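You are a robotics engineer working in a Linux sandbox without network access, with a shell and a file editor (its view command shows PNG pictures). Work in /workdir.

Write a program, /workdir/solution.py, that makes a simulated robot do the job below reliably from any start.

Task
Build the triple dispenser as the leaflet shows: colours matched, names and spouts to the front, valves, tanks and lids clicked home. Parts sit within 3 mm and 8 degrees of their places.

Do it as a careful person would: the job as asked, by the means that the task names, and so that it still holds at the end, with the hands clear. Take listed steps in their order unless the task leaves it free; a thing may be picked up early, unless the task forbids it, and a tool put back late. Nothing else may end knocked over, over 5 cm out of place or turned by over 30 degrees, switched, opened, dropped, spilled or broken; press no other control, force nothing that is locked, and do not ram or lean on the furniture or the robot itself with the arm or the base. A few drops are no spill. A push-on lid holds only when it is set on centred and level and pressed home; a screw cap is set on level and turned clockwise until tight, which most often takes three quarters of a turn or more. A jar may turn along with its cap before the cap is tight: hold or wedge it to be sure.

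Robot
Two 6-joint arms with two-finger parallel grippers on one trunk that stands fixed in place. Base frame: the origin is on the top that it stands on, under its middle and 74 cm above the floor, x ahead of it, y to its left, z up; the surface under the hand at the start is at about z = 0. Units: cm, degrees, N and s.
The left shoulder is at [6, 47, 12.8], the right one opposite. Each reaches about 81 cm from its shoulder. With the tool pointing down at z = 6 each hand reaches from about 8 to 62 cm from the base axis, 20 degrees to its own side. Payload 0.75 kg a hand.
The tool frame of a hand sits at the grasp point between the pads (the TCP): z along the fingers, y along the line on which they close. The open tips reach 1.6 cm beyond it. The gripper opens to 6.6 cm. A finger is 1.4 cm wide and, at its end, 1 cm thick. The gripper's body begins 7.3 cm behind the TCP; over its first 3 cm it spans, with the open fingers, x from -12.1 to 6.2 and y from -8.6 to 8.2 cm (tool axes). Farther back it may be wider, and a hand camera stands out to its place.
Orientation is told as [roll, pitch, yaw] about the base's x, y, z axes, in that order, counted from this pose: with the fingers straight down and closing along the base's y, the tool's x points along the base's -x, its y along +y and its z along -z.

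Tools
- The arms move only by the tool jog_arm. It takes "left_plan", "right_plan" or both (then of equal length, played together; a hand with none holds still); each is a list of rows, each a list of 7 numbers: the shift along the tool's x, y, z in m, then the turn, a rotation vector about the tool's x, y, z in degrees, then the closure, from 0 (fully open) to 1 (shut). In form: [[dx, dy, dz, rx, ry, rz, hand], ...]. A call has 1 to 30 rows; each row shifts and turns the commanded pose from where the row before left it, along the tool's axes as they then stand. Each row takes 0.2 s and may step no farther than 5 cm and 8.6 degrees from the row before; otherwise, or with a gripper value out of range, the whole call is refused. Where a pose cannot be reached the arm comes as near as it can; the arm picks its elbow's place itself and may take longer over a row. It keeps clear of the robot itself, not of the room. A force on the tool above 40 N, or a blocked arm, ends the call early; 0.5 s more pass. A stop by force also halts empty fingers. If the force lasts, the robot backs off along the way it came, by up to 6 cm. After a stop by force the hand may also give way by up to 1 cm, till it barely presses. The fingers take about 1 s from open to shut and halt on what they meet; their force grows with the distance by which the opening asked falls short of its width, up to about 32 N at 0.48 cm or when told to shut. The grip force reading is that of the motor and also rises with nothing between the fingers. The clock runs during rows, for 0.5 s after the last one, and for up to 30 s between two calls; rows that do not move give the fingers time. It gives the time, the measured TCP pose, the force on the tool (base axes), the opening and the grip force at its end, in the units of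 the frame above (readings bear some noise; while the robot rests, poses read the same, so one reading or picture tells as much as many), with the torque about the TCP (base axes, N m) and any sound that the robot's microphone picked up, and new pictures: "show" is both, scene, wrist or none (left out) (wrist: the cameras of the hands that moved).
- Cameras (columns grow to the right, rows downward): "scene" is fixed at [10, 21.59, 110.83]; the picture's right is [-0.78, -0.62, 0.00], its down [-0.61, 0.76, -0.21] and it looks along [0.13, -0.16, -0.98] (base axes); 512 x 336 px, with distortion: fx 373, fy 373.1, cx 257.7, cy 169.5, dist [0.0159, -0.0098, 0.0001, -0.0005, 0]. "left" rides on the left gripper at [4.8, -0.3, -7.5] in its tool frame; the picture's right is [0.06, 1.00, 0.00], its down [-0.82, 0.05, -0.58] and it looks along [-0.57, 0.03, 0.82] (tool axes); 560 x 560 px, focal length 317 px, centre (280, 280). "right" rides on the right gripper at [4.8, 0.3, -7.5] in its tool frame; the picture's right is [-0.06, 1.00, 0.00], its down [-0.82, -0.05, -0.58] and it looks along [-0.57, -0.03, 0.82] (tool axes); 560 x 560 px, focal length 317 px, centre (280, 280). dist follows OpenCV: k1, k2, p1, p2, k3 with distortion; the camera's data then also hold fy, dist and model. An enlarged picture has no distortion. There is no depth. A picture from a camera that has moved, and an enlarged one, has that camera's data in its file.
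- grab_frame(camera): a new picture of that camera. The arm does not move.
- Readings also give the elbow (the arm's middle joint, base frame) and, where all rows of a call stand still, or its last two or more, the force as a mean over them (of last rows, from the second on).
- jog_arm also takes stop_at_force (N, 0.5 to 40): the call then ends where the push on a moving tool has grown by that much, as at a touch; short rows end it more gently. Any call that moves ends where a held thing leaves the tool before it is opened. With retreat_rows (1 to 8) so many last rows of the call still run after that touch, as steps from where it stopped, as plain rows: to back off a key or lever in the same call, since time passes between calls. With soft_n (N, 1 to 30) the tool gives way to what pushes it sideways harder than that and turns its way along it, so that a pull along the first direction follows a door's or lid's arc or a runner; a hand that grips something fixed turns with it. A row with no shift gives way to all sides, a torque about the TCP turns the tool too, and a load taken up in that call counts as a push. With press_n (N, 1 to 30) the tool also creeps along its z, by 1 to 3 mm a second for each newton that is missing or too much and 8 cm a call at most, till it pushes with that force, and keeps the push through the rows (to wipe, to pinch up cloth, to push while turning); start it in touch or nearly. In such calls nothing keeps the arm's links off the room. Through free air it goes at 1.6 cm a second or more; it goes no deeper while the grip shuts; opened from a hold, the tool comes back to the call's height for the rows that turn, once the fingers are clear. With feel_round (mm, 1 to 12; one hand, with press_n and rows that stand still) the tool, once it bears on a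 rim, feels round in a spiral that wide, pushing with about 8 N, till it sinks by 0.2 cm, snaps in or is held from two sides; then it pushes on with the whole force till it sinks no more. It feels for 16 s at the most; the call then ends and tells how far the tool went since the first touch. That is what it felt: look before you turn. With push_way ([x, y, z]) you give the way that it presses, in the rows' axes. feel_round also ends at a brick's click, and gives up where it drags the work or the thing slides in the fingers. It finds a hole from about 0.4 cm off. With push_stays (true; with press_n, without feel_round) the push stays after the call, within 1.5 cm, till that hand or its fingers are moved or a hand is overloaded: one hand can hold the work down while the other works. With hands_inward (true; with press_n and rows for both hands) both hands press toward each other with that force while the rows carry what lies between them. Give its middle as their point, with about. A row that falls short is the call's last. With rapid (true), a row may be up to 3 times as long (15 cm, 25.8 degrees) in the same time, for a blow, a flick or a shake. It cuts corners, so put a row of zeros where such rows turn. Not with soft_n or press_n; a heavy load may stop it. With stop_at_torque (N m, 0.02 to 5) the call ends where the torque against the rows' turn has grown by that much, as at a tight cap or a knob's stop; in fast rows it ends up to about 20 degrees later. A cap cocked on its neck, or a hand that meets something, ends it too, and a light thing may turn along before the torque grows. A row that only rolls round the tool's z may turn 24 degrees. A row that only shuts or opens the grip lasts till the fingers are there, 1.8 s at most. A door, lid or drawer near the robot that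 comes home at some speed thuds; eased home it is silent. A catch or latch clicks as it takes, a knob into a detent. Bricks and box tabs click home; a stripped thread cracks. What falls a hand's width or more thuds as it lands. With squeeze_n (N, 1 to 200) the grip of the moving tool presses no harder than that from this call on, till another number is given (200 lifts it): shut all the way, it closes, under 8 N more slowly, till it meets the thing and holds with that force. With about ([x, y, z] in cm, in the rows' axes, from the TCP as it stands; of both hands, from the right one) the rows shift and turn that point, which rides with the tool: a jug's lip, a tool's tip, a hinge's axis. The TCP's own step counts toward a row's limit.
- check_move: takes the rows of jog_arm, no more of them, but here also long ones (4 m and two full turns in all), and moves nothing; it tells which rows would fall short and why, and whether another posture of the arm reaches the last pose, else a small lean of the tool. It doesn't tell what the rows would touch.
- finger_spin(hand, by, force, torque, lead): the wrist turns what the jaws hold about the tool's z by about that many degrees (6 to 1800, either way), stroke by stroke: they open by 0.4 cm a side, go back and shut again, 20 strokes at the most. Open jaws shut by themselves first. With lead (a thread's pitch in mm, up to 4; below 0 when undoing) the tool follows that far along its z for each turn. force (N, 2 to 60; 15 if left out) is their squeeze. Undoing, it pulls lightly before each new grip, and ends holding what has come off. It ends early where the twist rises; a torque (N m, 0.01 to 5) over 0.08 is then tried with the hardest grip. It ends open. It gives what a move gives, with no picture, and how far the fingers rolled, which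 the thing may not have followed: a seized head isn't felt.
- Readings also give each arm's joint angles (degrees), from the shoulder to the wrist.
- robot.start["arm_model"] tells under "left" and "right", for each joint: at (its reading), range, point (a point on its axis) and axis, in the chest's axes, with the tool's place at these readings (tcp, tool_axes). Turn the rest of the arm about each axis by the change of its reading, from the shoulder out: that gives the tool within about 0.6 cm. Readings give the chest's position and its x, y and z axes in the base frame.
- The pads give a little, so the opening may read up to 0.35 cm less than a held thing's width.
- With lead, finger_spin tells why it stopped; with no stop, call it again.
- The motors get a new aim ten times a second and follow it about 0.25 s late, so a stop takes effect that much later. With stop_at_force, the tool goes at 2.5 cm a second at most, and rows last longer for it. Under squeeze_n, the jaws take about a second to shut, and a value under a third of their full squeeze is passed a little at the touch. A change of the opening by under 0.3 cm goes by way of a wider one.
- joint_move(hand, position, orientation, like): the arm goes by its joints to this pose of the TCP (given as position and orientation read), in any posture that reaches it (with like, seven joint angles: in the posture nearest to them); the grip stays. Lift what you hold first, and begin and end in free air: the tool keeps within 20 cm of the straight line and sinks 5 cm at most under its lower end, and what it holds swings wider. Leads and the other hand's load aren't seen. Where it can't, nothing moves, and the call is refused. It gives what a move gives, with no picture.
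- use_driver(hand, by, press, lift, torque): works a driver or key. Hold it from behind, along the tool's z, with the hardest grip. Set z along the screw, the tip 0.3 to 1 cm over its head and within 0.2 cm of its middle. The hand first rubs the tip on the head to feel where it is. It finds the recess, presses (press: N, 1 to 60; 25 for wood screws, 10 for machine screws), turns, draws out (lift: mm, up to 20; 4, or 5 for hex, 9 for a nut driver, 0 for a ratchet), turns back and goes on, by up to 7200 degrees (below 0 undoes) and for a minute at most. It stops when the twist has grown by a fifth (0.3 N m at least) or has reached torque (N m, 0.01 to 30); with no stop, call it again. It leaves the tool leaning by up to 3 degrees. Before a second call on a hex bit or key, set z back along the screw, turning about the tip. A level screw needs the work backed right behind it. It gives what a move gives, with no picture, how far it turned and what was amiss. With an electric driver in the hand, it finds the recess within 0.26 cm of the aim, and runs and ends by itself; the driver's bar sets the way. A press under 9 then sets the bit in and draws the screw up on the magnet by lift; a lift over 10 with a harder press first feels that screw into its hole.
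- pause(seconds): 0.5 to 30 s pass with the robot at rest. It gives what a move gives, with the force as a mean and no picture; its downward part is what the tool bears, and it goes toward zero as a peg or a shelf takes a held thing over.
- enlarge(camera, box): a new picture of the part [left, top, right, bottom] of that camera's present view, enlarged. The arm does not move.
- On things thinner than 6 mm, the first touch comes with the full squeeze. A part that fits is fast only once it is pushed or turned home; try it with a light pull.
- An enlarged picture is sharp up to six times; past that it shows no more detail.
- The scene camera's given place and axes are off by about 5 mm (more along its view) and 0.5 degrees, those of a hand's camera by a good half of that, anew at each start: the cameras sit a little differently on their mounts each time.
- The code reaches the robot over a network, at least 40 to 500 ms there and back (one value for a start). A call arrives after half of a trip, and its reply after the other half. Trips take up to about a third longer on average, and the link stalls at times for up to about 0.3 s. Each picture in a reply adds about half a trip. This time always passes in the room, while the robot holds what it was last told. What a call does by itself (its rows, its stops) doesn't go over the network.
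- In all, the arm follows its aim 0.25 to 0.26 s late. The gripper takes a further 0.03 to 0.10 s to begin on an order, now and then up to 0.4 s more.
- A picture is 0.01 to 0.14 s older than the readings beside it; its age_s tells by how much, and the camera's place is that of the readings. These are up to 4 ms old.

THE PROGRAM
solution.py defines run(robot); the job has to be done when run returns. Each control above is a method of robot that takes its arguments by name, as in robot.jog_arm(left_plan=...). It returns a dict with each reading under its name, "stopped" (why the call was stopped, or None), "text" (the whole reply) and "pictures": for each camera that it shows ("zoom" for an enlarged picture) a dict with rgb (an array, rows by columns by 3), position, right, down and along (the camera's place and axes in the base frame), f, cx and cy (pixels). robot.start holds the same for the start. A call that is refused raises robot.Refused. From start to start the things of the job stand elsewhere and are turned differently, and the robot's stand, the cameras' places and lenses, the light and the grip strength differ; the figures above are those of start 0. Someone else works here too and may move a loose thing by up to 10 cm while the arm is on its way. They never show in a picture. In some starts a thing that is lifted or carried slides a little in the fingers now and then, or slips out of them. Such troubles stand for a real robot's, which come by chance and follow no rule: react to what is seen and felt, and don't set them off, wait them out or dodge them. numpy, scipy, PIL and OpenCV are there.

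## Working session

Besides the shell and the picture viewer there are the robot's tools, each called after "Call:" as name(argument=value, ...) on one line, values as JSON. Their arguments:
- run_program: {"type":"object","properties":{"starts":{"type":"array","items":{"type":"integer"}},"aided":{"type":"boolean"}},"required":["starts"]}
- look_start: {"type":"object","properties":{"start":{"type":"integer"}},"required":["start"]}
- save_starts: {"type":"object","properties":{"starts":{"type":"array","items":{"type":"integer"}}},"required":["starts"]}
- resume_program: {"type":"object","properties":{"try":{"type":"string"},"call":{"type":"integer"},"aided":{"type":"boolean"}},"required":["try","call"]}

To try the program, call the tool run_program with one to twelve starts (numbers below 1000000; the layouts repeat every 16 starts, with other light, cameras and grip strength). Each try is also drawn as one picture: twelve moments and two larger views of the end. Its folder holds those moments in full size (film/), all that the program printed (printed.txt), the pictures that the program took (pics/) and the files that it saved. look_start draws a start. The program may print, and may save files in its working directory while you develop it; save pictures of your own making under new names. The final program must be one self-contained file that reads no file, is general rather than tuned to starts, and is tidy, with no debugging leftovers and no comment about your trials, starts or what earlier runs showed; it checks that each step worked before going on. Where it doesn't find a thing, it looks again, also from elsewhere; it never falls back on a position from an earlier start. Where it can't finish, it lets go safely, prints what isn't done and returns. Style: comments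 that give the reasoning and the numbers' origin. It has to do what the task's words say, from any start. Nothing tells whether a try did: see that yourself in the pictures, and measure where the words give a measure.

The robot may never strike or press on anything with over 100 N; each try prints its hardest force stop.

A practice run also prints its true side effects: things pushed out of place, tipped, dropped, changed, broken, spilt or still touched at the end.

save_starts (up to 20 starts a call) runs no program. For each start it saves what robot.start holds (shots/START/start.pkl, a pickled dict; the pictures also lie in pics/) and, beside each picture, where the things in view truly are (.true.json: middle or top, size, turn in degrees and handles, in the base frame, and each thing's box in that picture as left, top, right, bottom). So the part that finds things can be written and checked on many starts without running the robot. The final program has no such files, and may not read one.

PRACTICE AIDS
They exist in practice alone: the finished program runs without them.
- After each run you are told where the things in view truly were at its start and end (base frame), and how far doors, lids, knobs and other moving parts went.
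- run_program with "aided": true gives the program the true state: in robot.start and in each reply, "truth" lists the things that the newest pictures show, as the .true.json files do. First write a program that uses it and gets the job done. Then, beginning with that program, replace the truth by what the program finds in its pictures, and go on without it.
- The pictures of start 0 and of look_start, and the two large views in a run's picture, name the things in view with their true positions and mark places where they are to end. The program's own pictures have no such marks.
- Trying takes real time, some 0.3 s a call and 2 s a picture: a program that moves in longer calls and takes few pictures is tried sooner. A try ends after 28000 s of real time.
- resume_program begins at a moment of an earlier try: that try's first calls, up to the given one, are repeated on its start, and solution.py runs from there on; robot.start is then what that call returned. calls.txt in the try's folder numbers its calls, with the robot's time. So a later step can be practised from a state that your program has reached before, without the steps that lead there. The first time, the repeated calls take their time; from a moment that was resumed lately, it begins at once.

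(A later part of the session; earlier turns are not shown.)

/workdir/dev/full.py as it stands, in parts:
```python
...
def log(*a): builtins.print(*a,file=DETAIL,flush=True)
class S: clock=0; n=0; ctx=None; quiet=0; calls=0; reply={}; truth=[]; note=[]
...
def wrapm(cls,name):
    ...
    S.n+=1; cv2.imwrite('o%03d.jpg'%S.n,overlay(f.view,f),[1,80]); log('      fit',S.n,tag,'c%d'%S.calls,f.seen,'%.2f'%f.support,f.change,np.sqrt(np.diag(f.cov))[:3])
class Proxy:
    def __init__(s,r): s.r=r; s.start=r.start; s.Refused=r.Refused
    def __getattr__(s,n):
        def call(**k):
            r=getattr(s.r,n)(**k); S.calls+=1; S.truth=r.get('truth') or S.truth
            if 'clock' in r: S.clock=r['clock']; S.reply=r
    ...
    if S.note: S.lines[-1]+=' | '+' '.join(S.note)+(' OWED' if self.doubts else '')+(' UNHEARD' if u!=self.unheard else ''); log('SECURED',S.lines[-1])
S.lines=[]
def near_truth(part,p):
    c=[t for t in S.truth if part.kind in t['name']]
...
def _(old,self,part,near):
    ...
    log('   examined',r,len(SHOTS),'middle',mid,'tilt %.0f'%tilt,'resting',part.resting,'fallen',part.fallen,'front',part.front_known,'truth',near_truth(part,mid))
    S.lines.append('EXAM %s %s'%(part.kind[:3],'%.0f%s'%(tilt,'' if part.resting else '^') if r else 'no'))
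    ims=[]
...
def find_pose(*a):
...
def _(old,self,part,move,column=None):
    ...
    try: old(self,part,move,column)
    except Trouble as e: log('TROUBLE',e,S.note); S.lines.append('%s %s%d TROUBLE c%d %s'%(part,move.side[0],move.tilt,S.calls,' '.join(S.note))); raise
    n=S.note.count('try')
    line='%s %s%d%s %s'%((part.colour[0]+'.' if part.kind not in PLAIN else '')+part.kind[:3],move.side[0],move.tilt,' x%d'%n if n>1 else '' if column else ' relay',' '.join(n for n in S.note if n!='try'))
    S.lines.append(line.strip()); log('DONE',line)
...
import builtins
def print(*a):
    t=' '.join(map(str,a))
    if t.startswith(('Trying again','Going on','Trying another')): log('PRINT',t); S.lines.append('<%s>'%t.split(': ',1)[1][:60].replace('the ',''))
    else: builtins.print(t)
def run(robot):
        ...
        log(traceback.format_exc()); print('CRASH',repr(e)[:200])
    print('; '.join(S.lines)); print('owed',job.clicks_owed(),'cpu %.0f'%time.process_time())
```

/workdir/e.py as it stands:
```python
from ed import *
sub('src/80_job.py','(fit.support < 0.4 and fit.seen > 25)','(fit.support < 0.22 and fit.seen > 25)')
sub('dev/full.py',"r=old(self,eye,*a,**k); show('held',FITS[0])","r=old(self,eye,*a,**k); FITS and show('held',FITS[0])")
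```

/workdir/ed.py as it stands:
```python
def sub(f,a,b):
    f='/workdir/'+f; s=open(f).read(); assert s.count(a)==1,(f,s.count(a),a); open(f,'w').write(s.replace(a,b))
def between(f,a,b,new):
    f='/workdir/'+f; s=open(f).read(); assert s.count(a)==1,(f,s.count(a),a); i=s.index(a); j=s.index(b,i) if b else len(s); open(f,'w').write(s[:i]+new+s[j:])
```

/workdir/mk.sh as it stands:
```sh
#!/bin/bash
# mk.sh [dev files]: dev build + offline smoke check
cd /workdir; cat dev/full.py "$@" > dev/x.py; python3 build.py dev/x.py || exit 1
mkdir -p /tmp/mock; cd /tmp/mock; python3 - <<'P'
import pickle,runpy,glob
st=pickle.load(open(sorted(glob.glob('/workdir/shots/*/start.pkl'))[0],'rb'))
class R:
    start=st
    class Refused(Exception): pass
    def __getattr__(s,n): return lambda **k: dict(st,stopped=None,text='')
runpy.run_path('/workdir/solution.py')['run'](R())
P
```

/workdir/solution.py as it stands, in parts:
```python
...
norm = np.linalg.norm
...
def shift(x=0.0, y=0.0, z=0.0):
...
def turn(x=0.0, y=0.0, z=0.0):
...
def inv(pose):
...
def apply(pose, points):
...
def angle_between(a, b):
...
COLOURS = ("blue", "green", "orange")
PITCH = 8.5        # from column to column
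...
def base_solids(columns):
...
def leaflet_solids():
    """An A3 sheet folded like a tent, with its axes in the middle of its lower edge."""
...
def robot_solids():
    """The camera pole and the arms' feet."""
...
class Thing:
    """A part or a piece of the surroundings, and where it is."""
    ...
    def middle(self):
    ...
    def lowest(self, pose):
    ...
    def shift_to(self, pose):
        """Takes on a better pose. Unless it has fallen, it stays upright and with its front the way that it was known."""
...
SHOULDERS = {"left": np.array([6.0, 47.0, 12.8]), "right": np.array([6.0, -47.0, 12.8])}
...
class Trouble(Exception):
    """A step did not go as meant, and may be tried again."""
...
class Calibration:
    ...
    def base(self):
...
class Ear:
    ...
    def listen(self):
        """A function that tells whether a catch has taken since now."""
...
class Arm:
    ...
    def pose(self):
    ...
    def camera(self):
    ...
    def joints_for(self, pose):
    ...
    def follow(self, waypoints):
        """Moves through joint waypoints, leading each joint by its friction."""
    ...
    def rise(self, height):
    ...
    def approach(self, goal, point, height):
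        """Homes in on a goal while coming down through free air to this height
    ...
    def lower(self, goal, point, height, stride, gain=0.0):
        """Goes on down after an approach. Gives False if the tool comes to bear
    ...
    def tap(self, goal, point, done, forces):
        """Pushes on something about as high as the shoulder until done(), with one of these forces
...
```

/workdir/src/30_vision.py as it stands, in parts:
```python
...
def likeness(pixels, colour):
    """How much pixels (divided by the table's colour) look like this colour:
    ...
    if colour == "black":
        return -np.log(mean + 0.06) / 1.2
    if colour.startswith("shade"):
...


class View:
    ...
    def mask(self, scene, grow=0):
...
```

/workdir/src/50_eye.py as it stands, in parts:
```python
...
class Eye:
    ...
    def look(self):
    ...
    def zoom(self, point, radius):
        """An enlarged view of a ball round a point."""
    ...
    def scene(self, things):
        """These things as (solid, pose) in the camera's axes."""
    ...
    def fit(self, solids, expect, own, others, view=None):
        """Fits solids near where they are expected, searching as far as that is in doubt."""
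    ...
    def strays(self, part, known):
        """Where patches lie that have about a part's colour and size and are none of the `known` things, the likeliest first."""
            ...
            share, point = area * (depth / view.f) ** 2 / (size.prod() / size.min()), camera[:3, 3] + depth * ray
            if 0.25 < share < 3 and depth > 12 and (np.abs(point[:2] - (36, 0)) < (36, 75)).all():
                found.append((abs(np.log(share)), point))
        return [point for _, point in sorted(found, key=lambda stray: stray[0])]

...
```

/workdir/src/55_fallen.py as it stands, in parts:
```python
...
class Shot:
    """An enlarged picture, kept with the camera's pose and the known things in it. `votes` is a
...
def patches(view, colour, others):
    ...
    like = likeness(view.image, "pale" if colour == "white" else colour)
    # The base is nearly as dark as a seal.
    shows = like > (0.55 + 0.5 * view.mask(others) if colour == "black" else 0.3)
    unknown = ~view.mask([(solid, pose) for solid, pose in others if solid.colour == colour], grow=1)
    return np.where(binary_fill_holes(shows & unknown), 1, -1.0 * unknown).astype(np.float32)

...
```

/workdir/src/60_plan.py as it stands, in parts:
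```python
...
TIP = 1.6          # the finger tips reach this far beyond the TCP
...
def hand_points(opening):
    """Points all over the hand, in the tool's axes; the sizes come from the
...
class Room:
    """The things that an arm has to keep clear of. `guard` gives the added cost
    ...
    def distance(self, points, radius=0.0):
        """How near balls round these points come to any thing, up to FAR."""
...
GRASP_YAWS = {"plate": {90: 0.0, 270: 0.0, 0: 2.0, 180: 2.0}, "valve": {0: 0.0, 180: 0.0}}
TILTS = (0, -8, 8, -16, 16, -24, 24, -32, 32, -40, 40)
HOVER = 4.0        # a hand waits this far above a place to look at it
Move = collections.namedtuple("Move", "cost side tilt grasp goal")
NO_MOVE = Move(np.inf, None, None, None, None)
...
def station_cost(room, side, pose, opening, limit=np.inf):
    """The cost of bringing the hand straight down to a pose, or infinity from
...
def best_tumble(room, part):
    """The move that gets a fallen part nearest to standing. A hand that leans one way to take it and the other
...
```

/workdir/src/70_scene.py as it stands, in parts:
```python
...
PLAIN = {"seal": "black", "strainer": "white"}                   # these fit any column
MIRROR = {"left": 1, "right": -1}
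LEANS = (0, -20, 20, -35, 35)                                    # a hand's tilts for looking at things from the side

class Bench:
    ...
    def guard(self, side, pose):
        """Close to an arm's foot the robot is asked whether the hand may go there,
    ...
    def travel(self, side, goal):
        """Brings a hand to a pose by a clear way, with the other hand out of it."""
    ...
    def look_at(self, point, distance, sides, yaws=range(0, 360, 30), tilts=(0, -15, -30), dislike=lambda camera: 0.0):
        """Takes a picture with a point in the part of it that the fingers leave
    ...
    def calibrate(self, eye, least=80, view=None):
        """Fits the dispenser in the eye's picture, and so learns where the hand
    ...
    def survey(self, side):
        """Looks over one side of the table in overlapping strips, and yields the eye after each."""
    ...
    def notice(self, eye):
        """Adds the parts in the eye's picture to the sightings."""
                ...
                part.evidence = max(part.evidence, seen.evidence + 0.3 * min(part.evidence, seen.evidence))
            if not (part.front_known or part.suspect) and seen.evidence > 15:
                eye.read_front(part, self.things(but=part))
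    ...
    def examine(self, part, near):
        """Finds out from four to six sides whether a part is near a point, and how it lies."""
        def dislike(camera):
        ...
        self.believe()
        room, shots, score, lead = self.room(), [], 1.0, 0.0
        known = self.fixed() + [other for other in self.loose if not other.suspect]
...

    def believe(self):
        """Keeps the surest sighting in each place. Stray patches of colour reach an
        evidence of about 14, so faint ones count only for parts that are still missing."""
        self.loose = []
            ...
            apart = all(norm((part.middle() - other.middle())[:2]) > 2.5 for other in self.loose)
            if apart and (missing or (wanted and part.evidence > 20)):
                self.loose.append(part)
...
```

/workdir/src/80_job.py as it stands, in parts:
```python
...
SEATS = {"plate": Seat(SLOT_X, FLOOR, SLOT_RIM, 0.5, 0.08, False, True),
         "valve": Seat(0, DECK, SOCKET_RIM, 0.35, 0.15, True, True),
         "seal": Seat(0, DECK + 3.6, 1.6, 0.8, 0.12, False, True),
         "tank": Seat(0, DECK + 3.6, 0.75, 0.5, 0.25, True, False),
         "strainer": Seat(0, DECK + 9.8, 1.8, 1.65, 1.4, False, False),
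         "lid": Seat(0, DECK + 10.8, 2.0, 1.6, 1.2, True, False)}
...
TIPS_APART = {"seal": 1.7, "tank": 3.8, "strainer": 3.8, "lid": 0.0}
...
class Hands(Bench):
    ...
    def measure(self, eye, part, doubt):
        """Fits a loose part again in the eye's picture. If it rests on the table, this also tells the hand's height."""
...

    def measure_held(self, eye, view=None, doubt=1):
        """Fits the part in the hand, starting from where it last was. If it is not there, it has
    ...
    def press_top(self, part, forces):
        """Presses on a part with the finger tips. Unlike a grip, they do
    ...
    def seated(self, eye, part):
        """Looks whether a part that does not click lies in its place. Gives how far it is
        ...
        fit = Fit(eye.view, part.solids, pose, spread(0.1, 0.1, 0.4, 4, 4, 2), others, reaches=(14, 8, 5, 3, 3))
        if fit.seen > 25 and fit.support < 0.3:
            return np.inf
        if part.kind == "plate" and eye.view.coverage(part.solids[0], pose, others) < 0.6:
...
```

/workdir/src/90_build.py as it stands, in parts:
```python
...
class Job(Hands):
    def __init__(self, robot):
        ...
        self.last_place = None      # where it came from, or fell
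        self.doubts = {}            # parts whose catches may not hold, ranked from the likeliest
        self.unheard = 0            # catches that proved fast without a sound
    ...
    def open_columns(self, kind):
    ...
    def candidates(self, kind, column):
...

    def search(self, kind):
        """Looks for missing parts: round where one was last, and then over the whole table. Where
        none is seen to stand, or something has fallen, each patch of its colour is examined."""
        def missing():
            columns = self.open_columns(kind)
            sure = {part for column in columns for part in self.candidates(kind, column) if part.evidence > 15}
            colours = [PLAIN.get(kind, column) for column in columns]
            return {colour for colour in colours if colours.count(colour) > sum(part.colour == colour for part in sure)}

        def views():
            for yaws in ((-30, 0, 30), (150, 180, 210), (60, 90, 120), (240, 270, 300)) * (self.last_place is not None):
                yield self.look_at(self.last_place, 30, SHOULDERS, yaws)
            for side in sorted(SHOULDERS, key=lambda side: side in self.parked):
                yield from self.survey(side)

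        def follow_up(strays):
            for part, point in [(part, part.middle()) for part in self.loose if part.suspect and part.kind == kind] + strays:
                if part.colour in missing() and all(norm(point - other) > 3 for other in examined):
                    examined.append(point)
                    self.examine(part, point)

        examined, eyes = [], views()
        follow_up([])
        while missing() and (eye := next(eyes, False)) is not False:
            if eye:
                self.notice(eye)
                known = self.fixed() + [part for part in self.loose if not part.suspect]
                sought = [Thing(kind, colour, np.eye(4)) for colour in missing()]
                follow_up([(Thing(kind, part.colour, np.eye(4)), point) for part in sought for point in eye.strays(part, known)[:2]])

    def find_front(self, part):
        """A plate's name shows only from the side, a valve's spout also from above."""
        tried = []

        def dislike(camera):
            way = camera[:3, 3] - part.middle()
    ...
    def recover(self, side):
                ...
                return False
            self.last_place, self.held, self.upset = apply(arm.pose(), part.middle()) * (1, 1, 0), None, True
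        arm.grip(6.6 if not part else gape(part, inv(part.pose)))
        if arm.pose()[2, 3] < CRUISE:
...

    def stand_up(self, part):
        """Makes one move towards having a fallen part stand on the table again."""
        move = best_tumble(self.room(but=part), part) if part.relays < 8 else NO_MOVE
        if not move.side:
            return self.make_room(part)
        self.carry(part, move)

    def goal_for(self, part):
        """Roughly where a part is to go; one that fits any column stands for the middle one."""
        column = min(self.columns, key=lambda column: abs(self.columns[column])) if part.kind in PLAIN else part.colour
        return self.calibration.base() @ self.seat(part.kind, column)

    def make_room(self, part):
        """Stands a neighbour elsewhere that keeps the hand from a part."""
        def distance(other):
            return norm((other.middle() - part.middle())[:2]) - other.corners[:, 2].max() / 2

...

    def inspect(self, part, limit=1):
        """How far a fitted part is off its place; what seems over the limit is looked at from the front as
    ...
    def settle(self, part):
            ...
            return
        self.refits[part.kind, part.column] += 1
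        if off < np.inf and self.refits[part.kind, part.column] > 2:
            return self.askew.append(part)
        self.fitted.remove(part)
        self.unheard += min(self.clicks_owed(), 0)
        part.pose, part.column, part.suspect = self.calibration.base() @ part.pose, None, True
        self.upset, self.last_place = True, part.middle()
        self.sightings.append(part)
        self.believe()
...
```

```bash
cd /workdir && python3 - <<'EOF'
import cv2,glob,numpy as np
f=sorted(glob.glob('runs/049_start143/x*.jpg'))[3]
cv2.imwrite('v/m.png',cv2.imread(f))
EOF
grep -E "seated plate|INJECT|examined" runs/049_start143/detail.txt | cut -c1-170
```

```text
   INJECT nudge 0 3 [22.50 14.06  6.22] c73
      fit 20 seated plate 0.37 c79 29 0.41 [ 0.05  0.01  0.38  0.46  2.82 -0.89] [0.09 0.09 0.27]
      fit 29 seated plate -0.09 c109 26 1.00 [-0.01 -0.01  0.08  0.48 -0.35  0.01] [0.09 0.05 0.10]
      fit 42 seated plate -0.05 c161 22 1.00 [ 0.00  0.05  0.01 -0.06 -0.02 -0.86] [0.09 0.06 0.17]
   INJECT nudge 0 3 [31.96 23.18  6.88] c210
   INJECT rise 1 4 [21.49 46.48  7.14] c299
   examined True 4 middle [21.04 46.64  2.78] tilt 0 resting True fallen False front True truth ([19.5, 47.5, 2.6], 0)
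   INJECT rise 1 5 [39.97  2.92  6.44] c426
   examined True 4 middle [39.75  3.05  0.67] tilt 0 resting True fallen False front True truth ([39.4, 3.3, 0.5], 0)
   INJECT travel 1 12 [38.40  3.91 11.18] c461
   examined True 4 middle [39.43  2.55  0.68] tilt 0 resting True fallen False front True truth ([39.1, 2.8, 0.5], 0)
   INJECT travel 9 17 [34.36  9.82 19.36] c583
   examined True 4 middle [50.96  9.01  2.56] tilt 90 resting True fallen True front True truth ([40.9, -4.6, 1.2], 0)
   examined True 4 middle [50.98  9.00  2.55] tilt 90 resting True fallen True front True truth ([40.9, -4.6, 1.2], 0)
   examined True 4 middle [50.99  9.01  2.52] tilt 90 resting True fallen True front True truth ([40.9, -4.6, 1.2], 0)
   examined True 4 middle [50.98  9.01  2.52] tilt 90 resting True fallen True front True truth ([40.9, -4.6, 1.2], 0)
   examined True 4 middle [50.98  9.01  2.52] tilt 90 resting True fallen True front True truth ([40.9, -4.6, 1.2], 0)
   examined True 4 middle [50.97  9.01  2.53] tilt 90 resting True fallen True front True truth ([40.9, -4.6, 1.2], 0)
   examined True 4 middle [50.98  9.01  2.53] tilt 90 resting True fallen True front True truth ([40.9, -4.6, 1.2], 0)
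```

View /workdir/v/m.png

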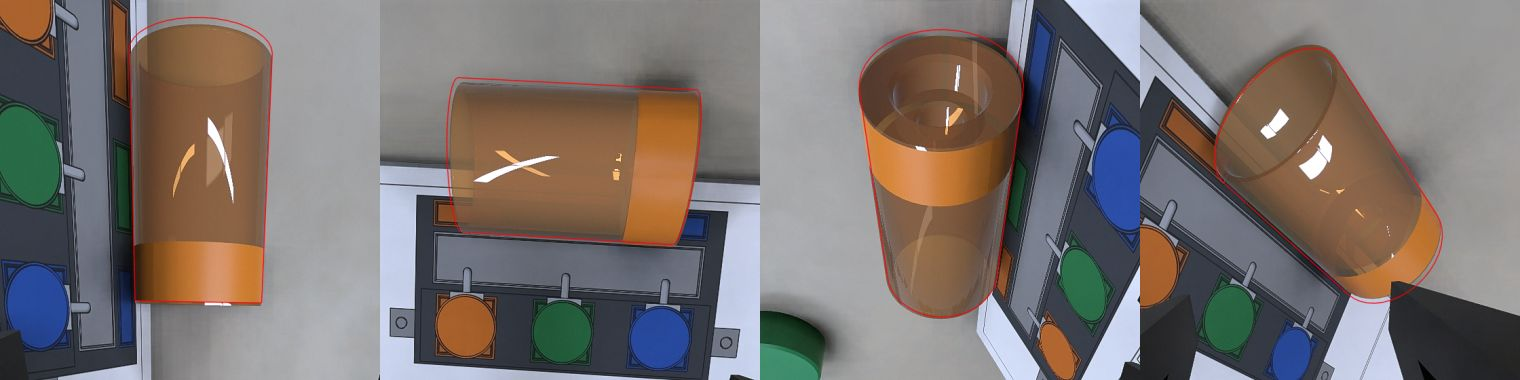

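```bash
cd /workdir && grep -E "seated|INJECT" runs/049_start142/detail.txt | cut -c1-140; sed -n '/^white/,/SNAPSHOT/p' runs/049_start142/detail.txt | grep seal; python3 - <<'EOF'
import cv2,glob,numpy as np,re
L=open('runs/049_start142/detail.txt').read()
ex=re.findall(r'= examine seal \[(.*?)\] c(\d+)',L)
fs=sorted(glob.glob('runs/049_start142/x*.jpg'))
def after(c): return next(f for f in fs if int(f[-8:-4])>c)
sel=[(p,int(c)) for p,c in ex if abs(float(p.split()[0])-37)<1.5 and abs(float(p.split()[1])-12)<1.2 and float(p.split()[2])>5.5][:2]+[(p,int(c)) for p,c in ex if abs(float(p.split()[0])-29.1)<.3][:1]
print(sel)
cv2.imwrite('v/m.png',np.vstack([cv2.resize(cv2.imread(after(c))[:,:1520],None,fx=.8,fy=.8) for p,c in sel]))
EOF
```

```text
      fit 19 seated plate -0.20 c96 25 0.88 [ 0.02 -0.01  0.05 -0.37  0.70  0.44] [0.09 0.08 0.18]
      fit 40 seated plate 0.04 c140 28 0.89 [-0.01  0.03  0.13  0.42 -0.43 -0.29] [0.09 0.07 0.11]
      fit 49 seated plate -0.12 c170 22 0.95 [ 0.01  0.03  0.06 -0.21  0.46 -0.43] [0.09 0.07 0.18]
   INJECT travel 13 17 [36.77  1.50  8.90] c185
      fit 54 seated valve inf c189 60 0.25 [-0.04 -0.01  0.47  0.66 -3.86  2.90] [0.10 0.08 0.18]
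      fit 56 seated valve 1.43 c192 57 0.35 [-0.05  0.01 -0.54  1.35 -1.06 -0.32] [0.10 0.09 0.11]
      fit 60 seated valve 0.85 c211 103 0.32 [-0.10 -0.01  0.08 -0.68 -2.93  5.07] [0.09 0.05 0.07]
   INJECT travel 2 12 [40.19 25.91 15.43] c549
   INJECT travel 11 16 [36.54 10.22 12.54] c580
      fit 154 seated seal inf c583 41 0.02 [-0.06 -0.05 -0.00  1.20 -1.40  0.02] [0.08 0.09 0.40]
      fit 156 seated seal inf c586 32 0.12 [ 0.01 -0.00  0.16  0.50 -0.01  0.00] [0.10 0.05 0.11]
      fit 223 seated seal 1.88 c845 42 0.86 [ 0.04 -0.03  0.65  2.56 -1.55  0.02] [0.03 0.04 0.08]
      fit 225 seated seal 2.25 c848 32 0.75 [ 0.05  0.05  0.77  2.96 -0.08  0.01] [0.09 0.03 0.09]
      fit 228 seated seal 1.62 c860 31 0.87 [ 0.01 -0.00  0.59  0.68 -0.44  0.03] [0.03 0.04 0.10]
      fit 230 seated seal 2.03 c863 32 0.75 [ 0.05  0.08  0.71  2.91 -0.54 -0.05] [0.09 0.03 0.10]
      fit 356 seated seal 0.05 c1347 42 1.00 [ 0.04  0.02 -0.04  0.02  0.25 -0.14] [0.03 0.03 0.07]
seal [40.98 28.76 -0.12] 1 23 True True
seal [12.16 35.31 -0.07] 0 20 True True
seal [58.20 48.21 -0.06] 0 12 True True
seal [20.29 -5.12  0.05] 0 5 True False
[('36.45 12.29  6.88', 1087), ('36.79 11.95  6.71', 1386), ('29.13  9.99  1.20', 383)]
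```

View /workdir/v/m.png

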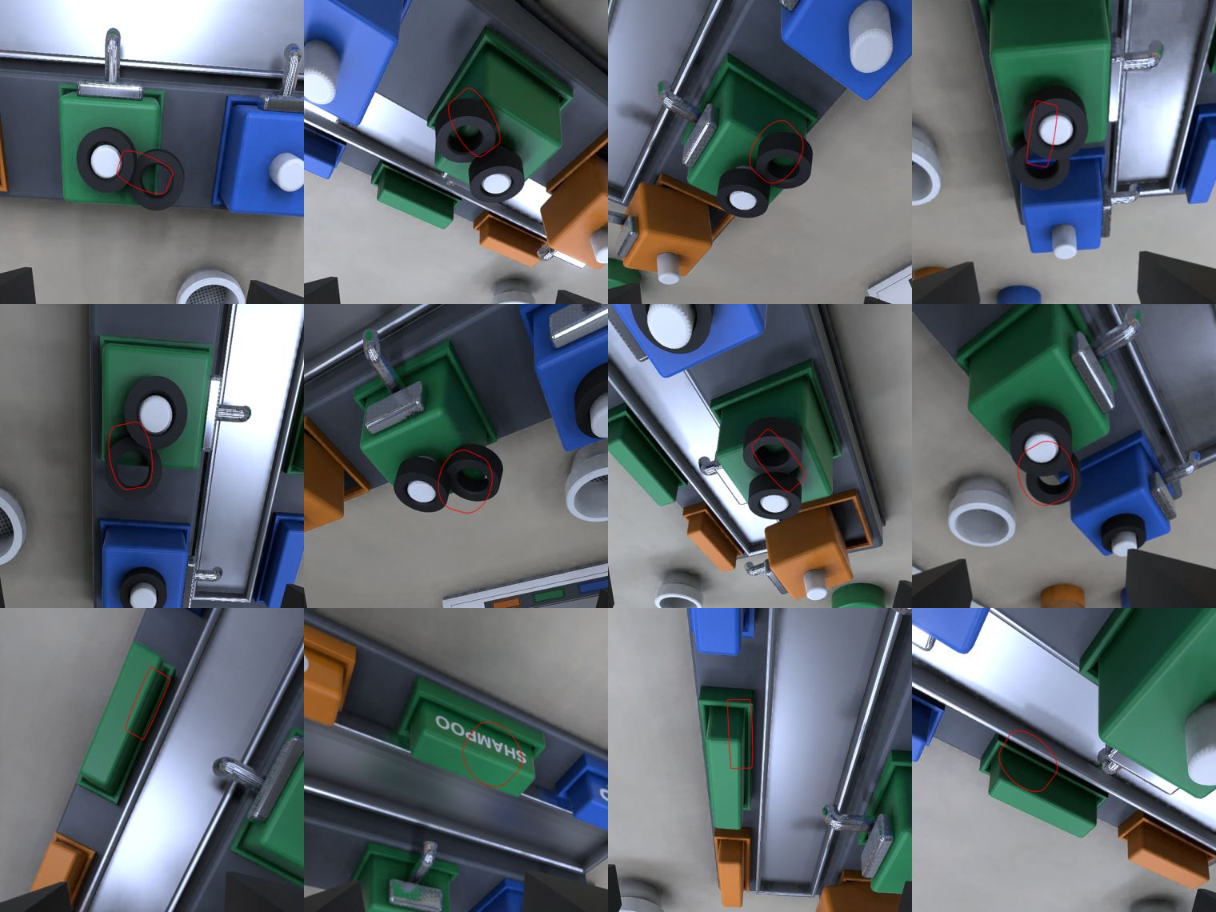

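```bash
cd /workdir && python3 - <<'EOF'
import cv2,numpy as np
im=cv2.imread('v/m.png')[:,:,::-1]/160.
for n,(x,y) in dict(seal_top=(85,165),seal2=(178,185),seal_side=(495,160),seal_side2=(440,478),green_shade=(510,110),green_shade2=(770,110),green_lit=(85,115),base=(20,160),base2=(560,130),base3=(150,520),plate_shade=(1040,770),orange_shade=(520,270),blue_shade=(1120,540),finger=(20,285),table=(150,260),base_shade=(860,490)).items():
    print(n,np.round(np.median(im[y-2:y+3,x-2:x+3].reshape(-1,3),0),2))
EOF
ls runs/049_start142/pics | wc -l; du -sh runs; df -h . | tail -1
```

```text
seal_top [0.26 0.28 0.34]
seal2 [0.26 0.29 0.36]
seal_side [0.09 0.11 0.12]
seal_side2 [0.19 0.1  0.08]
green_shade [0.21 0.49 0.33]
green_shade2 [0.06 0.27 0.19]
green_lit [0.38 0.8  0.62]
base [0.38 0.42 0.51]
base2 [0.31 0.48 0.41]
base3 [0.18 0.2  0.33]
plate_shade [0.   0.11 0.03]
orange_shade [0.81 0.81 0.81]
blue_shade [0.52 0.55 0.61]
finger [0.25 0.24 0.28]
table [0.85 0.84 0.83]
base_shade [0.34 0.36 0.44]
2100
3.8G	runs
/dev/vda        252G  5.3G   76G   7% /
```

```bash
cd /workdir && for d in runs/046_start141 runs/046_start134 runs/048_start142 runs/049_start142 runs/049_start143; do echo $d $(stat -c %y $d/o001.jpg | cut -c12-19) $(stat -c %y $d/detail.txt | cut -c12-19) $(stat -c %y $d/film.png | cut -c12-19); done; stat -c '%y %n' runs/049_start142/x0{285,299,318}.jpg runs/049_start142/x1{208,225,239}.jpg | cut -c12-19,36-; ls -la --time-style=full-iso e.py mk.sh dev/inj.py | cut -c30-
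```

```text
runs/046_start141 21:44:54 22:07:22 00:00:00
runs/046_start134 21:44:52 22:08:00 00:00:00
runs/048_start142 22:12:31 22:29:05 00:00:00
runs/049_start142 22:42:21 00:15:05 00:00:00
runs/049_start143 22:42:19 23:04:58 00:00:00
22:53:07 runs/049_start142/x0285.jpg
 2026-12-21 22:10:33.864489307 +0000 dev/inj.py
 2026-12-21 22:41:29.500392527 +0000 e.py
 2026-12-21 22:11:42.972485702 +0000 mk.shstat: cannot statx 'runs/049_start142/x0299.jpg': No such file or directory
stat: cannot statx 'runs/049_start142/x0318.jpg': No such file or directory
stat: cannot statx 'runs/049_start142/x1208.jpg': No such file or directory
stat: cannot statx 'runs/049_start142/x1225.jpg': No such file or directory
stat: cannot statx 'runs/049_start142/x1239.jpg': No such file or directory
```

```bash
cd /workdir && cat > e.py <<'EOF'
from ed import *
f='src/90_build.py'
between(f,'    def inspect(self, part, limit=1):','        self.refits[part.kind','''    def inspect(self, part):
        """How far a fitted part is off its place. A picture tells little along its own rays: a plate on an end of its rim
        looks right from above. So for a plate, after a fall, and to find fault, two views from different sides must agree."""
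        eye = self.eyes[min(SHOULDERS, key=lambda side: side in self.parked)]
        place, offs = apply(self.calibration.base(), part.middle()), [self.seated(eye, part)]
        for aside in (0.35, -0.35) if offs[0] > 1 or part.kind == "plate" or self.upset else ():
            if len(offs) < 2 or min(offs) <= 1 < max(offs):
                way = -0.55, aside * MIRROR[eye.arm.side], 0.75
                eye = self.look_at(place, 20, [eye.arm.side], tilts=LEANS, dislike=lambda camera: angle_between(camera[:3, 3] - place, way) / 8) or eye
                offs.append(self.seated(eye, part))
        return sorted(offs)[:2][-1]

    def settle(self, part):
        """Sees to a part that has not clicked. If it has not quite dropped home, it gets
        a tap. If it is gone or stays askew, it is to be sought and fitted anew."""
        snapped, off = self.ear.listen(), self.inspect(part)
        if 1 < off < 3 and part.kind in TIPS_APART:
            self.press_top(part, (4,))
            off = self.inspect(part)
        if off <= 1:
            if SEATS[part.kind].clicks and not snapped():
                self.doubts[part] = 0
            return
''')
sub(f,'''        self.fitted.remove(part)
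        self.unheard += min(self.clicks_owed(), 0)
        part.pose, part.column, part.suspect = self.calibration.base() @ part.pose, None, True
        self.upset, self.last_place = True, part.middle()
''','''        self.fitted.remove(part)
        part.pose, part.column, part.suspect = self.calibration.base() @ part.pose, None, True
        self.upset, self.last_place, self.examined = True, part.middle(), []
''')
sub(f,'''            self.last_place, self.held, self.upset = apply(arm.pose(), part.middle()) * (1, 1, 0), None, True
''','''            self.last_place, self.held = apply(arm.pose(), part.middle()) * (1, 1, 0), None
            self.upset, self.examined = True, []
''')
sub(f,'''        self.doubts = {}            # parts''','''        self.examined = []          # the (colour, place) of each patch examined in vain since then
        self.doubts = {}            # parts''')
between(f,'    def search(self, kind):','    def find_front','''    def search(self, kind):
        """Looks for missing parts: at faint sightings, round where one was last, and then over the whole
        table. Once something has fallen, or all that is in vain, stray patches of their colour are examined too."""
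        def missing(least):
            columns = self.open_columns(kind)
            sure = {part for column in columns for part in self.candidates(kind, column) if part.evidence > least}
            colours = [PLAIN.get(kind, column) for column in columns]
            return {colour for colour in colours if colours.count(colour) > sum(part.colour == colour for part in sure)}

        def views():
            for part in [part for part in self.loose if part.kind == kind and part.evidence <= FAINT]:
                yield self.look_at(part.middle(), 21, SHOULDERS)
            for yaws in ((-30, 0, 30), (150, 180, 210), (60, 90, 120), (240, 270, 300)) * (self.last_place is not None):
                yield self.look_at(self.last_place, 30, SHOULDERS, yaws)
            for side in sorted(SHOULDERS, key=lambda side: side in self.parked):
                yield from self.survey(side)

        def follow_up(strays):
            for part in [part for part in self.loose if part.suspect and part.kind == kind]:
                if part in self.loose:
                    self.examine(part, part.middle())
            for colour, point in strays:
                if colour in missing(0) and not any(other == colour and norm(point - place) < 3 for other, place in self.examined):
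                    self.examined += [] if self.examine(Thing(kind, colour, np.eye(4)), point) else [(colour, point)]

        eyes = filter(None, views())
        follow_up([])
        while missing(FAINT) and (eye := next(eyes, None)):
            self.notice(eye)
            known = self.fixed() + [part for part in self.loose if not part.suspect]
            follow_up([(colour, point) for colour in missing(0) if self.upset
                       for point in eye.strays(Thing(kind, colour, np.eye(4)), known)[:2]])
        self.upset |= bool(missing(0))

''')
between(f,'    def stand_up(self, part):','    def goal_for','''    def stand_up(self, part):
        """Makes one move towards having a fallen part stand on the table again."""
        if part.relays > 9:
            raise Trouble(f"the {part} does not stay upright")
        room, self.last_kind, self.last_place = self.room(but=part), part.kind, part.middle()
        if (move := best_tumble(room, part)).side:
            self.carry(part, move)
        elif (move := best_shove(room, part)).side:
            try:
                self.shove(part, move)
            finally:
                self.recover(move.side)
        else:
            self.make_room(part)

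''')
f='src/70_scene.py'
sub(f,'''        """Keeps the surest sighting in each place. Stray patches of colour reach an
        evidence of about 14, so faint ones count only for parts that are still missing."""''','''        """Keeps the surest sighting in each place. A faint one counts only for a part that is still missing."""''')
sub(f,'(wanted and part.evidence > 20)','(wanted and part.evidence > FAINT + 5)')
sub(f,'seen.evidence > 15:','seen.evidence > FAINT:')
sub(f,'LEANS = (0,','FAINT = 15                                                       # a chance patch of colour can have this much evidence\nLEANS = (0,')
between(f,'        room, shots, score, lead = self.room(), [], 1.0, 0.0','    def believe','''        room, shots = self.room(), []
        known = self.fixed() + [other for other in self.loose if not other.suspect]
        for count in range(1, 7):
            eye = self.look_at(near, 22, SHOULDERS, tilts=LEANS, dislike=dislike)
            if not eye:
                return False
            self.calibrate(eye, 150)
            shots.append(Shot(eye.zoom(near, 7), eye.arm.camera(), eye.scene(known) + eye.fingers(0.3), part.colour))
            if count not in (1, 3):
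                score, part.resting, part.pose, lead = find_pose(shots, part, near)
                if score < (0.45 if count < 4 else 0.57):
                    return False
                if count > 3 and (lead > 1 or part.kind == "seal"):
                    break
        part.suspect, part.fallen, part.evidence = False, not (part.resting and part.pose[2, 2] > 0.98), 500
        part.front_known = lead > 1 or part.kind not in GRASP_YAWS
        part.shift_to(part.pose)
        self.sightings.append(part)
        self.believe()
        return True

''')
sub(f,'''"""Finds out from four to six sides whether''','''"""Finds out from two to six sides whether''')
f='src/55_fallen.py'
sub(f,'''    # The base is nearly as dark as a seal.
    shows = like > (0.55 + 0.5 * view.mask(others) if colour == "black" else 0.3)
''','''    shows = like > 0.3
    if colour == "black":
        # The base is nearly as dark as a seal, and so is a coloured part in the shade.
        bare = view.mask([(solid, pose) for solid, pose in others if not solid.colour])
        bare &= ~view.mask([(solid, pose) for solid, pose in others if solid.colour])
        shows = (like > 0.55 + 0.4 * bare) & (np.max([likeness(view.image, other) for other in COLOURS], 0) < 0.45)
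''')
sub('src/30_vision.py','''        return -np.log(mean + 0.06) / 1.2''','''        return -np.log(np.maximum(np.maximum(red, green), blue) + 0.04) / 1.2''')
sub('src/50_eye.py','''            if 0.25 < share < 3 and depth > 12 and (np.abs(point[:2] - (36, 0)) < (36, 75)).all():
''','''            # The robot's own dark feet and pole are left out.
            on_table = (np.abs(point - (36, 0, 8)) < (36, 75, 10)).all() and norm(point[:2]) > 9
            if 0.25 < share < 3 and depth > 12 and on_table and norm(np.abs(point[:2]) - SHOULDERS["left"][:2]) > 12:
''')
f='src/80_job.py'
sub(f,'''        if fit.seen > 25 and fit.support < 0.3:
            return np.inf''','''        if fit.seen > 15 and fit.support < 0.55:
            return np.inf''')
sub(f,'''    def measure_held(self, eye''','''    def shove(self, part, move):
        """Pushes a fallen part clear with the shut fingers, slowly, as it may roll."""
        arm, eye, tip = self.arms[move.side], self.eyes[move.side], np.array([0, 0, TIP])
        way = (move.goal - part.pose)[:3, 3]
        part.relays += 1
        part.failures[move.side, move.tilt] += 1
        arm.closure = 1.0
        self.travel(move.side, shift(z=HOVER) @ part.pose @ move.grasp)
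        eye.look()
        self.measure(eye, part, 0.5)
        start, part.suspect = part.pose @ move.grasp, True
        arm.approach(start, tip, 0.9)
        arm.lower(start, tip, 0.05, 0.45, 0.6)
        start = arm.pose()
        arm.follow([arm.joints_for(shift(*share * way) @ start) for share in np.linspace(0.05, 1.1, 20)])
        part.pose = shift(*way) @ part.pose
        arm.rise(HOVER)

    def measure_held(self, eye''')
open('src/60_plan.py','a').write('''

def best_shove(room, part):
    """The push, 3 cm long, that gets a part clearest of what it lies against. The move's grasp is the tool's pose behind it."""
    body, corners, best = Room([part], None), apply(part.pose, part.corners), NO_MOVE
    fingers = hand_points(0.0)[hand_points(0.0)[:, 2] > -4]
    for bearing, depth, yaw, tilt in itertools.product(range(0, 360, 20), (1.8, 1.2, 0.7), range(0, 360, 90), TILTS[:1] + TILTS[3:9]):
        way = turn(z=bearing)[:3, 0]
        if (depth, yaw, tilt) == (1.8, 0, 0):
            before, soon, after = (room.distance(corners + far * way) for far in (0, 1, 3))
        cost = 2 * (Room.FAR - after) + abs(tilt) / 12 - depth
        if soon > before - 0.1 and after > before + 1 and cost < best.cost:
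            tool = shift(*part.middle()[:2], corners[:, 2].max() - depth) @ tool_at(0, 0, 0, bearing + yaw, tilt) @ shift(z=-TIP)
            sweep = np.concatenate([apply(tool, fingers) + (0, 0, height) for height in range(4)])
            tool = shift(*-way * next(back for back in np.arange(0, 20, 0.2) if body.distance(sweep - back * way) > 0.3)) @ tool
            for side in SHOULDERS:
                more = sum(station_cost(room, side, shift(*far * way) @ tool, 0.0, best.cost - cost) for far in (0, 3.3)) / 2
                if cost + more + part.failures[side, tilt] < best.cost and room.guard(side, tool) < np.inf:
                    best = Move(cost + more + part.failures[side, tilt], side, tilt, inv(part.pose) @ tool, shift(*3 * way) @ part.pose)
    return best
''')
EOF
python3 e.py && python3 build.py dev/full.py && cat > ts.py <<'EOF'
exec(open('/workdir/solution.py').read())
cols=dict(zip(COLOURS,(PITCH,0,-PITCH)))
fixed=[Thing("robot",None,np.eye(4),robot_solids()),Thing('d',None,shift(31.5,15,0),base_solids(cols)),Thing('l',None,shift(52.4,12,0),leaflet_solids())]
room=Room(fixed,lambda s,p:0.)
for kind,r,p in [('tank',(90,0,0),(51,13)),('tank',(90,0,0),(36.85,13)),('tank',(0,90,0),(24,.1)),('lid',(90,0,0),(50.8,13)),('lid',(0,180,0),(49.7,13)),('lid',(0,180,0),(37.2,13)),('strainer',(0,180,0),(36.8,13)),('strainer',(73,0,0),(36.8,13)),('seal',(0,0,0),(35.8,13)),('seal',(0,90,0),(30,-7))]:
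    part=Thing(kind,PLAIN.get(kind,'green'),shift(*p)@turn(*r)); part.pose[2,3]=-part.lowest(part.pose); part.fallen=True; t0=time.time()
    m=best_tumble(room,part); s=best_shove(room,part)
    print(kind,r,'gap %.2f'%room.distance(apply(part.pose,part.corners)),'tumble',m.side,'%.1f'%m.cost,'shove',s.side,'%.1f'%s.cost,s.tilt,s.side and (apply(part.pose@s.grasp,(0,0,TIP))-part.middle(),(s.goal-part.pose)[:3,3]),'%.0fs'%(time.time()-t0))
EOF
python3 ts.py & python3 fv.py seal; wait
```

```text
6 seal score 0.96 lead 0.0 tilt 0/180 [0.16 0.10 0.35] low 0.39 2.3s 
tank (90, 0, 0) gap 0.02 tumble None inf shove left 4.5 16 (array([3.00, 0.00, 1.70]), array([-3.00,  0.00,  0.00])) 5s
tank (90, 0, 0) gap 0.05 tumble None inf shove left 0.7 0 (array([-3.20,  0.00,  1.20]), array([3.00, 0.00, 0.00])) 1s
tank (0, 90, 0) gap 0.00 tumble None inf shove left 0.9 0 (array([-0.59,  3.35,  1.20]), array([ 0.52, -2.95,  0.00])) 2s
lid (90, 0, 0) gap 0.04 tumble None inf shove left 3.7 16 (array([3.20, 0.00, 2.00]), array([-3.00,  0.00,  0.00])) 4s
lid (0, 180, 0) gap 0.08 tumble left 11.4 shove left 6.4 16 (array([ 2.10, -3.64,  0.00]), array([-1.50,  2.60,  0.00])) 8s
lid (0, 180, 0) gap 0.10 tumble left 11.3 shove None inf None None 12s
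strainer (0, 180, 0) gap 0.05 tumble left 11.5 shove None inf None None 15s
strainer (73, 0, 0) gap 0.05 tumble left 5.2 shove left 0.7 0 (array([-3.20,  0.00,  1.03]), array([3.00, 0.00, 0.00])) 2s
seal (0, 0, 0) gap 0.10 tumble left 2.4 shove None inf None None 8s
seal (0, 90, 0) gap 4.00 tumble right 3.4 shove None inf None None 3sTraceback (most recent call last):
  File "/workdir/fv.py", line 23, in <module>
    print(end='%.2f '%score)
    ~~~~~^^^^^^^^^^^^^^^^^^^
TypeError: print() got an unexpected keyword argument 'end'
```

```bash
cd /workdir && cat > e.py <<'EOF'
from ed import *
between('src/60_plan.py','def best_shove',None,'''def best_shove(room, part):
    """The push, 3 cm long, that gets a part clearest of what it lies against. The move's grasp is the tool's pose behind it."""
    body, corners, best = Room([part], None), apply(part.pose, part.corners), NO_MOVE
    fingers = hand_points(0.0)[hand_points(0.0)[:, 2] > -4]
    for bearing in range(0, 360, 20):
        way = turn(z=bearing)[:3, 0]
        before, soon, after = (room.distance(corners + far * way) for far in (0, 1, 3))
        if soon < before - 0.1 or after < before + 1:
            continue
        for depth, yaw, tilt in itertools.product((1.8, 1.2, 0.7), range(0, 360, 90), (0, -16, 16, -32, 32)):
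            tool = tool_at(*part.middle()[:2], corners[:, 2].max() - depth, bearing + yaw, tilt) @ shift(z=-TIP)
            sweep = np.concatenate([apply(tool, fingers) + (0, 0, height) for height in range(4)])
            tool = shift(*-way * next(back for back in np.arange(0, 20, 0.2) if body.distance(sweep - back * way) > 0.3)) @ tool
            for side in SHOULDERS:
                cost = 2 * (Room.FAR - after) + abs(tilt) / 12 - depth + part.failures[side, tilt]
                cost += max(station_cost(room, side, shift(*far * way) @ tool, 0.0, best.cost - cost) for far in (0, 3.3))
                if cost < best.cost and room.guard(side, tool) < np.inf:
                    best = Move(cost, side, tilt, inv(part.pose) @ tool, shift(*3 * way) @ part.pose)
    return best
''')
sub('dev/full.py','def print(*a):','def print(*a,**k):')
sub('dev/full.py','else: builtins.print(t)','else: builtins.print(t,**k)')
sub('dev/full.py','''            r=getattr(s.r,n)(**k); S.calls+=1;''','''            if time.time()-T0>CAP*60: raise TimeoutError('cap')
            r=getattr(s.r,n)(**k); S.calls+=1;''')
sub('dev/full.py','class Proxy:','T0=time.time(); CAP=42\nclass Proxy:')
sub('dev/full.py','''S.lines=[]
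def near''','''@wrapm(Hands,'shove')
def _(old,self,part,move):
    log('\\n== shove',part,part.middle(),move.side,move.tilt,(move.goal-part.pose)[:3,3],'c%d'%S.calls); S.lines.append('SHOVE'); old(self,part,move)
S.lines=[]
def near''')
sub('dev/full.py',"""S.lines.append('EXAM %s %s'%(part.kind[:3],'%.0f%s'%(tilt,'' if part.resting else '^') if r else 'no'))""","""S.lines.append('X%.0f%s'%(tilt,'' if part.resting else '^') if r else 'X-')""")
sub('dev/full.py',"""S.lines.append('%s %s%d TROUBLE c%d %s'%(part,move.side[0],move.tilt,S.calls,' '.join(S.note)))""","""S.lines.append('!%s c%d %s'%(part.kind[:3],S.calls,' '.join(n for n in S.note if n not in ('try','sought'))))""")
sub('dev/full.py',"""' '.join(n for n in S.note if n!='try'))""","""' '.join(n for n in S.note if n not in ('try','sought')))""")
sub('dev/full.py',"""S.lines.append('<%s>'%t.split(': ',1)[1][:60].replace('the ',''))""","""S.lines+=[] if 'held thing' in t or 'stopped in row' in t else ['<%s>'%t.split(': ',1)[1][:40].replace('the ','')]""")
sub('dev/full.py',"""    print('; '.join(S.lines)); print(""","""    log('LINES','; '.join(S.lines)); print('; '.join(l for l in S.lines if not re.fullmatch(r'[a-z.]+ [lr]-?\\d+( x2| relay)?( snap)?( \\| TOP.[ .]*snap \\.)?',l))); print(""")
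EOF
python3 e.py && python3 build.py dev/full.py && (python3 ts.py | cut -c1-70 &  python3 fv.py seal; wait)
```

```text
6 seal score 0.96 lead 0.0 tilt 0/180 [0.16 0.10 0.35] low 0.39 1.9s 
0.96 12 seal score 0.98 lead 0.0 tilt 0/0 [-0.74 -0.57  0.43] low 0.47 2.6s 
0.98 31 seal score 0.69 lead 0.0 tilt 90/90 [ 0.14 -0.21  0.29] low 1.08 2.8s 
0.69 42 seal score 0.89 lead 0.0 tilt 90/90 [ 0.17 -0.07  0.27] low 0.27 2.4s 
0.89 47 seal score 0.74 lead 0.0 tilt 15/15 [ 0.00 -0.09  0.27] low 3.11 3.1s 
0.74 tank (90, 0, 0) gap 0.02 tumble None inf shove left 5.6 16 (array([3.0
tank (90, 0, 0) gap 0.05 tumble None inf shove left 0.7 0 (array([-3.2
tank (0, 90, 0) gap 0.00 tumble None inf shove left 0.9 0 (array([-0.5
lid (90, 0, 0) gap 0.04 tumble None inf shove left 4.0 16 (array([3.20
lid (0, 180, 0) gap 0.08 tumble left 11.4 shove left 6.4 -16 (array([2
lid (0, 180, 0) gap 0.10 tumble left 11.3 shove None inf None None 10s
strainer (0, 180, 0) gap 0.05 tumble left 11.5 shove None inf None Non
strainer (73, 0, 0) gap 0.05 tumble left 5.2 shove left 0.7 0 (array([
seal (0, 0, 0) gap 0.10 tumble left 2.4 shove None inf None None 6s
seal (0, 90, 0) gap 4.00 tumble right 3.4 shove None inf None None 2s
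```

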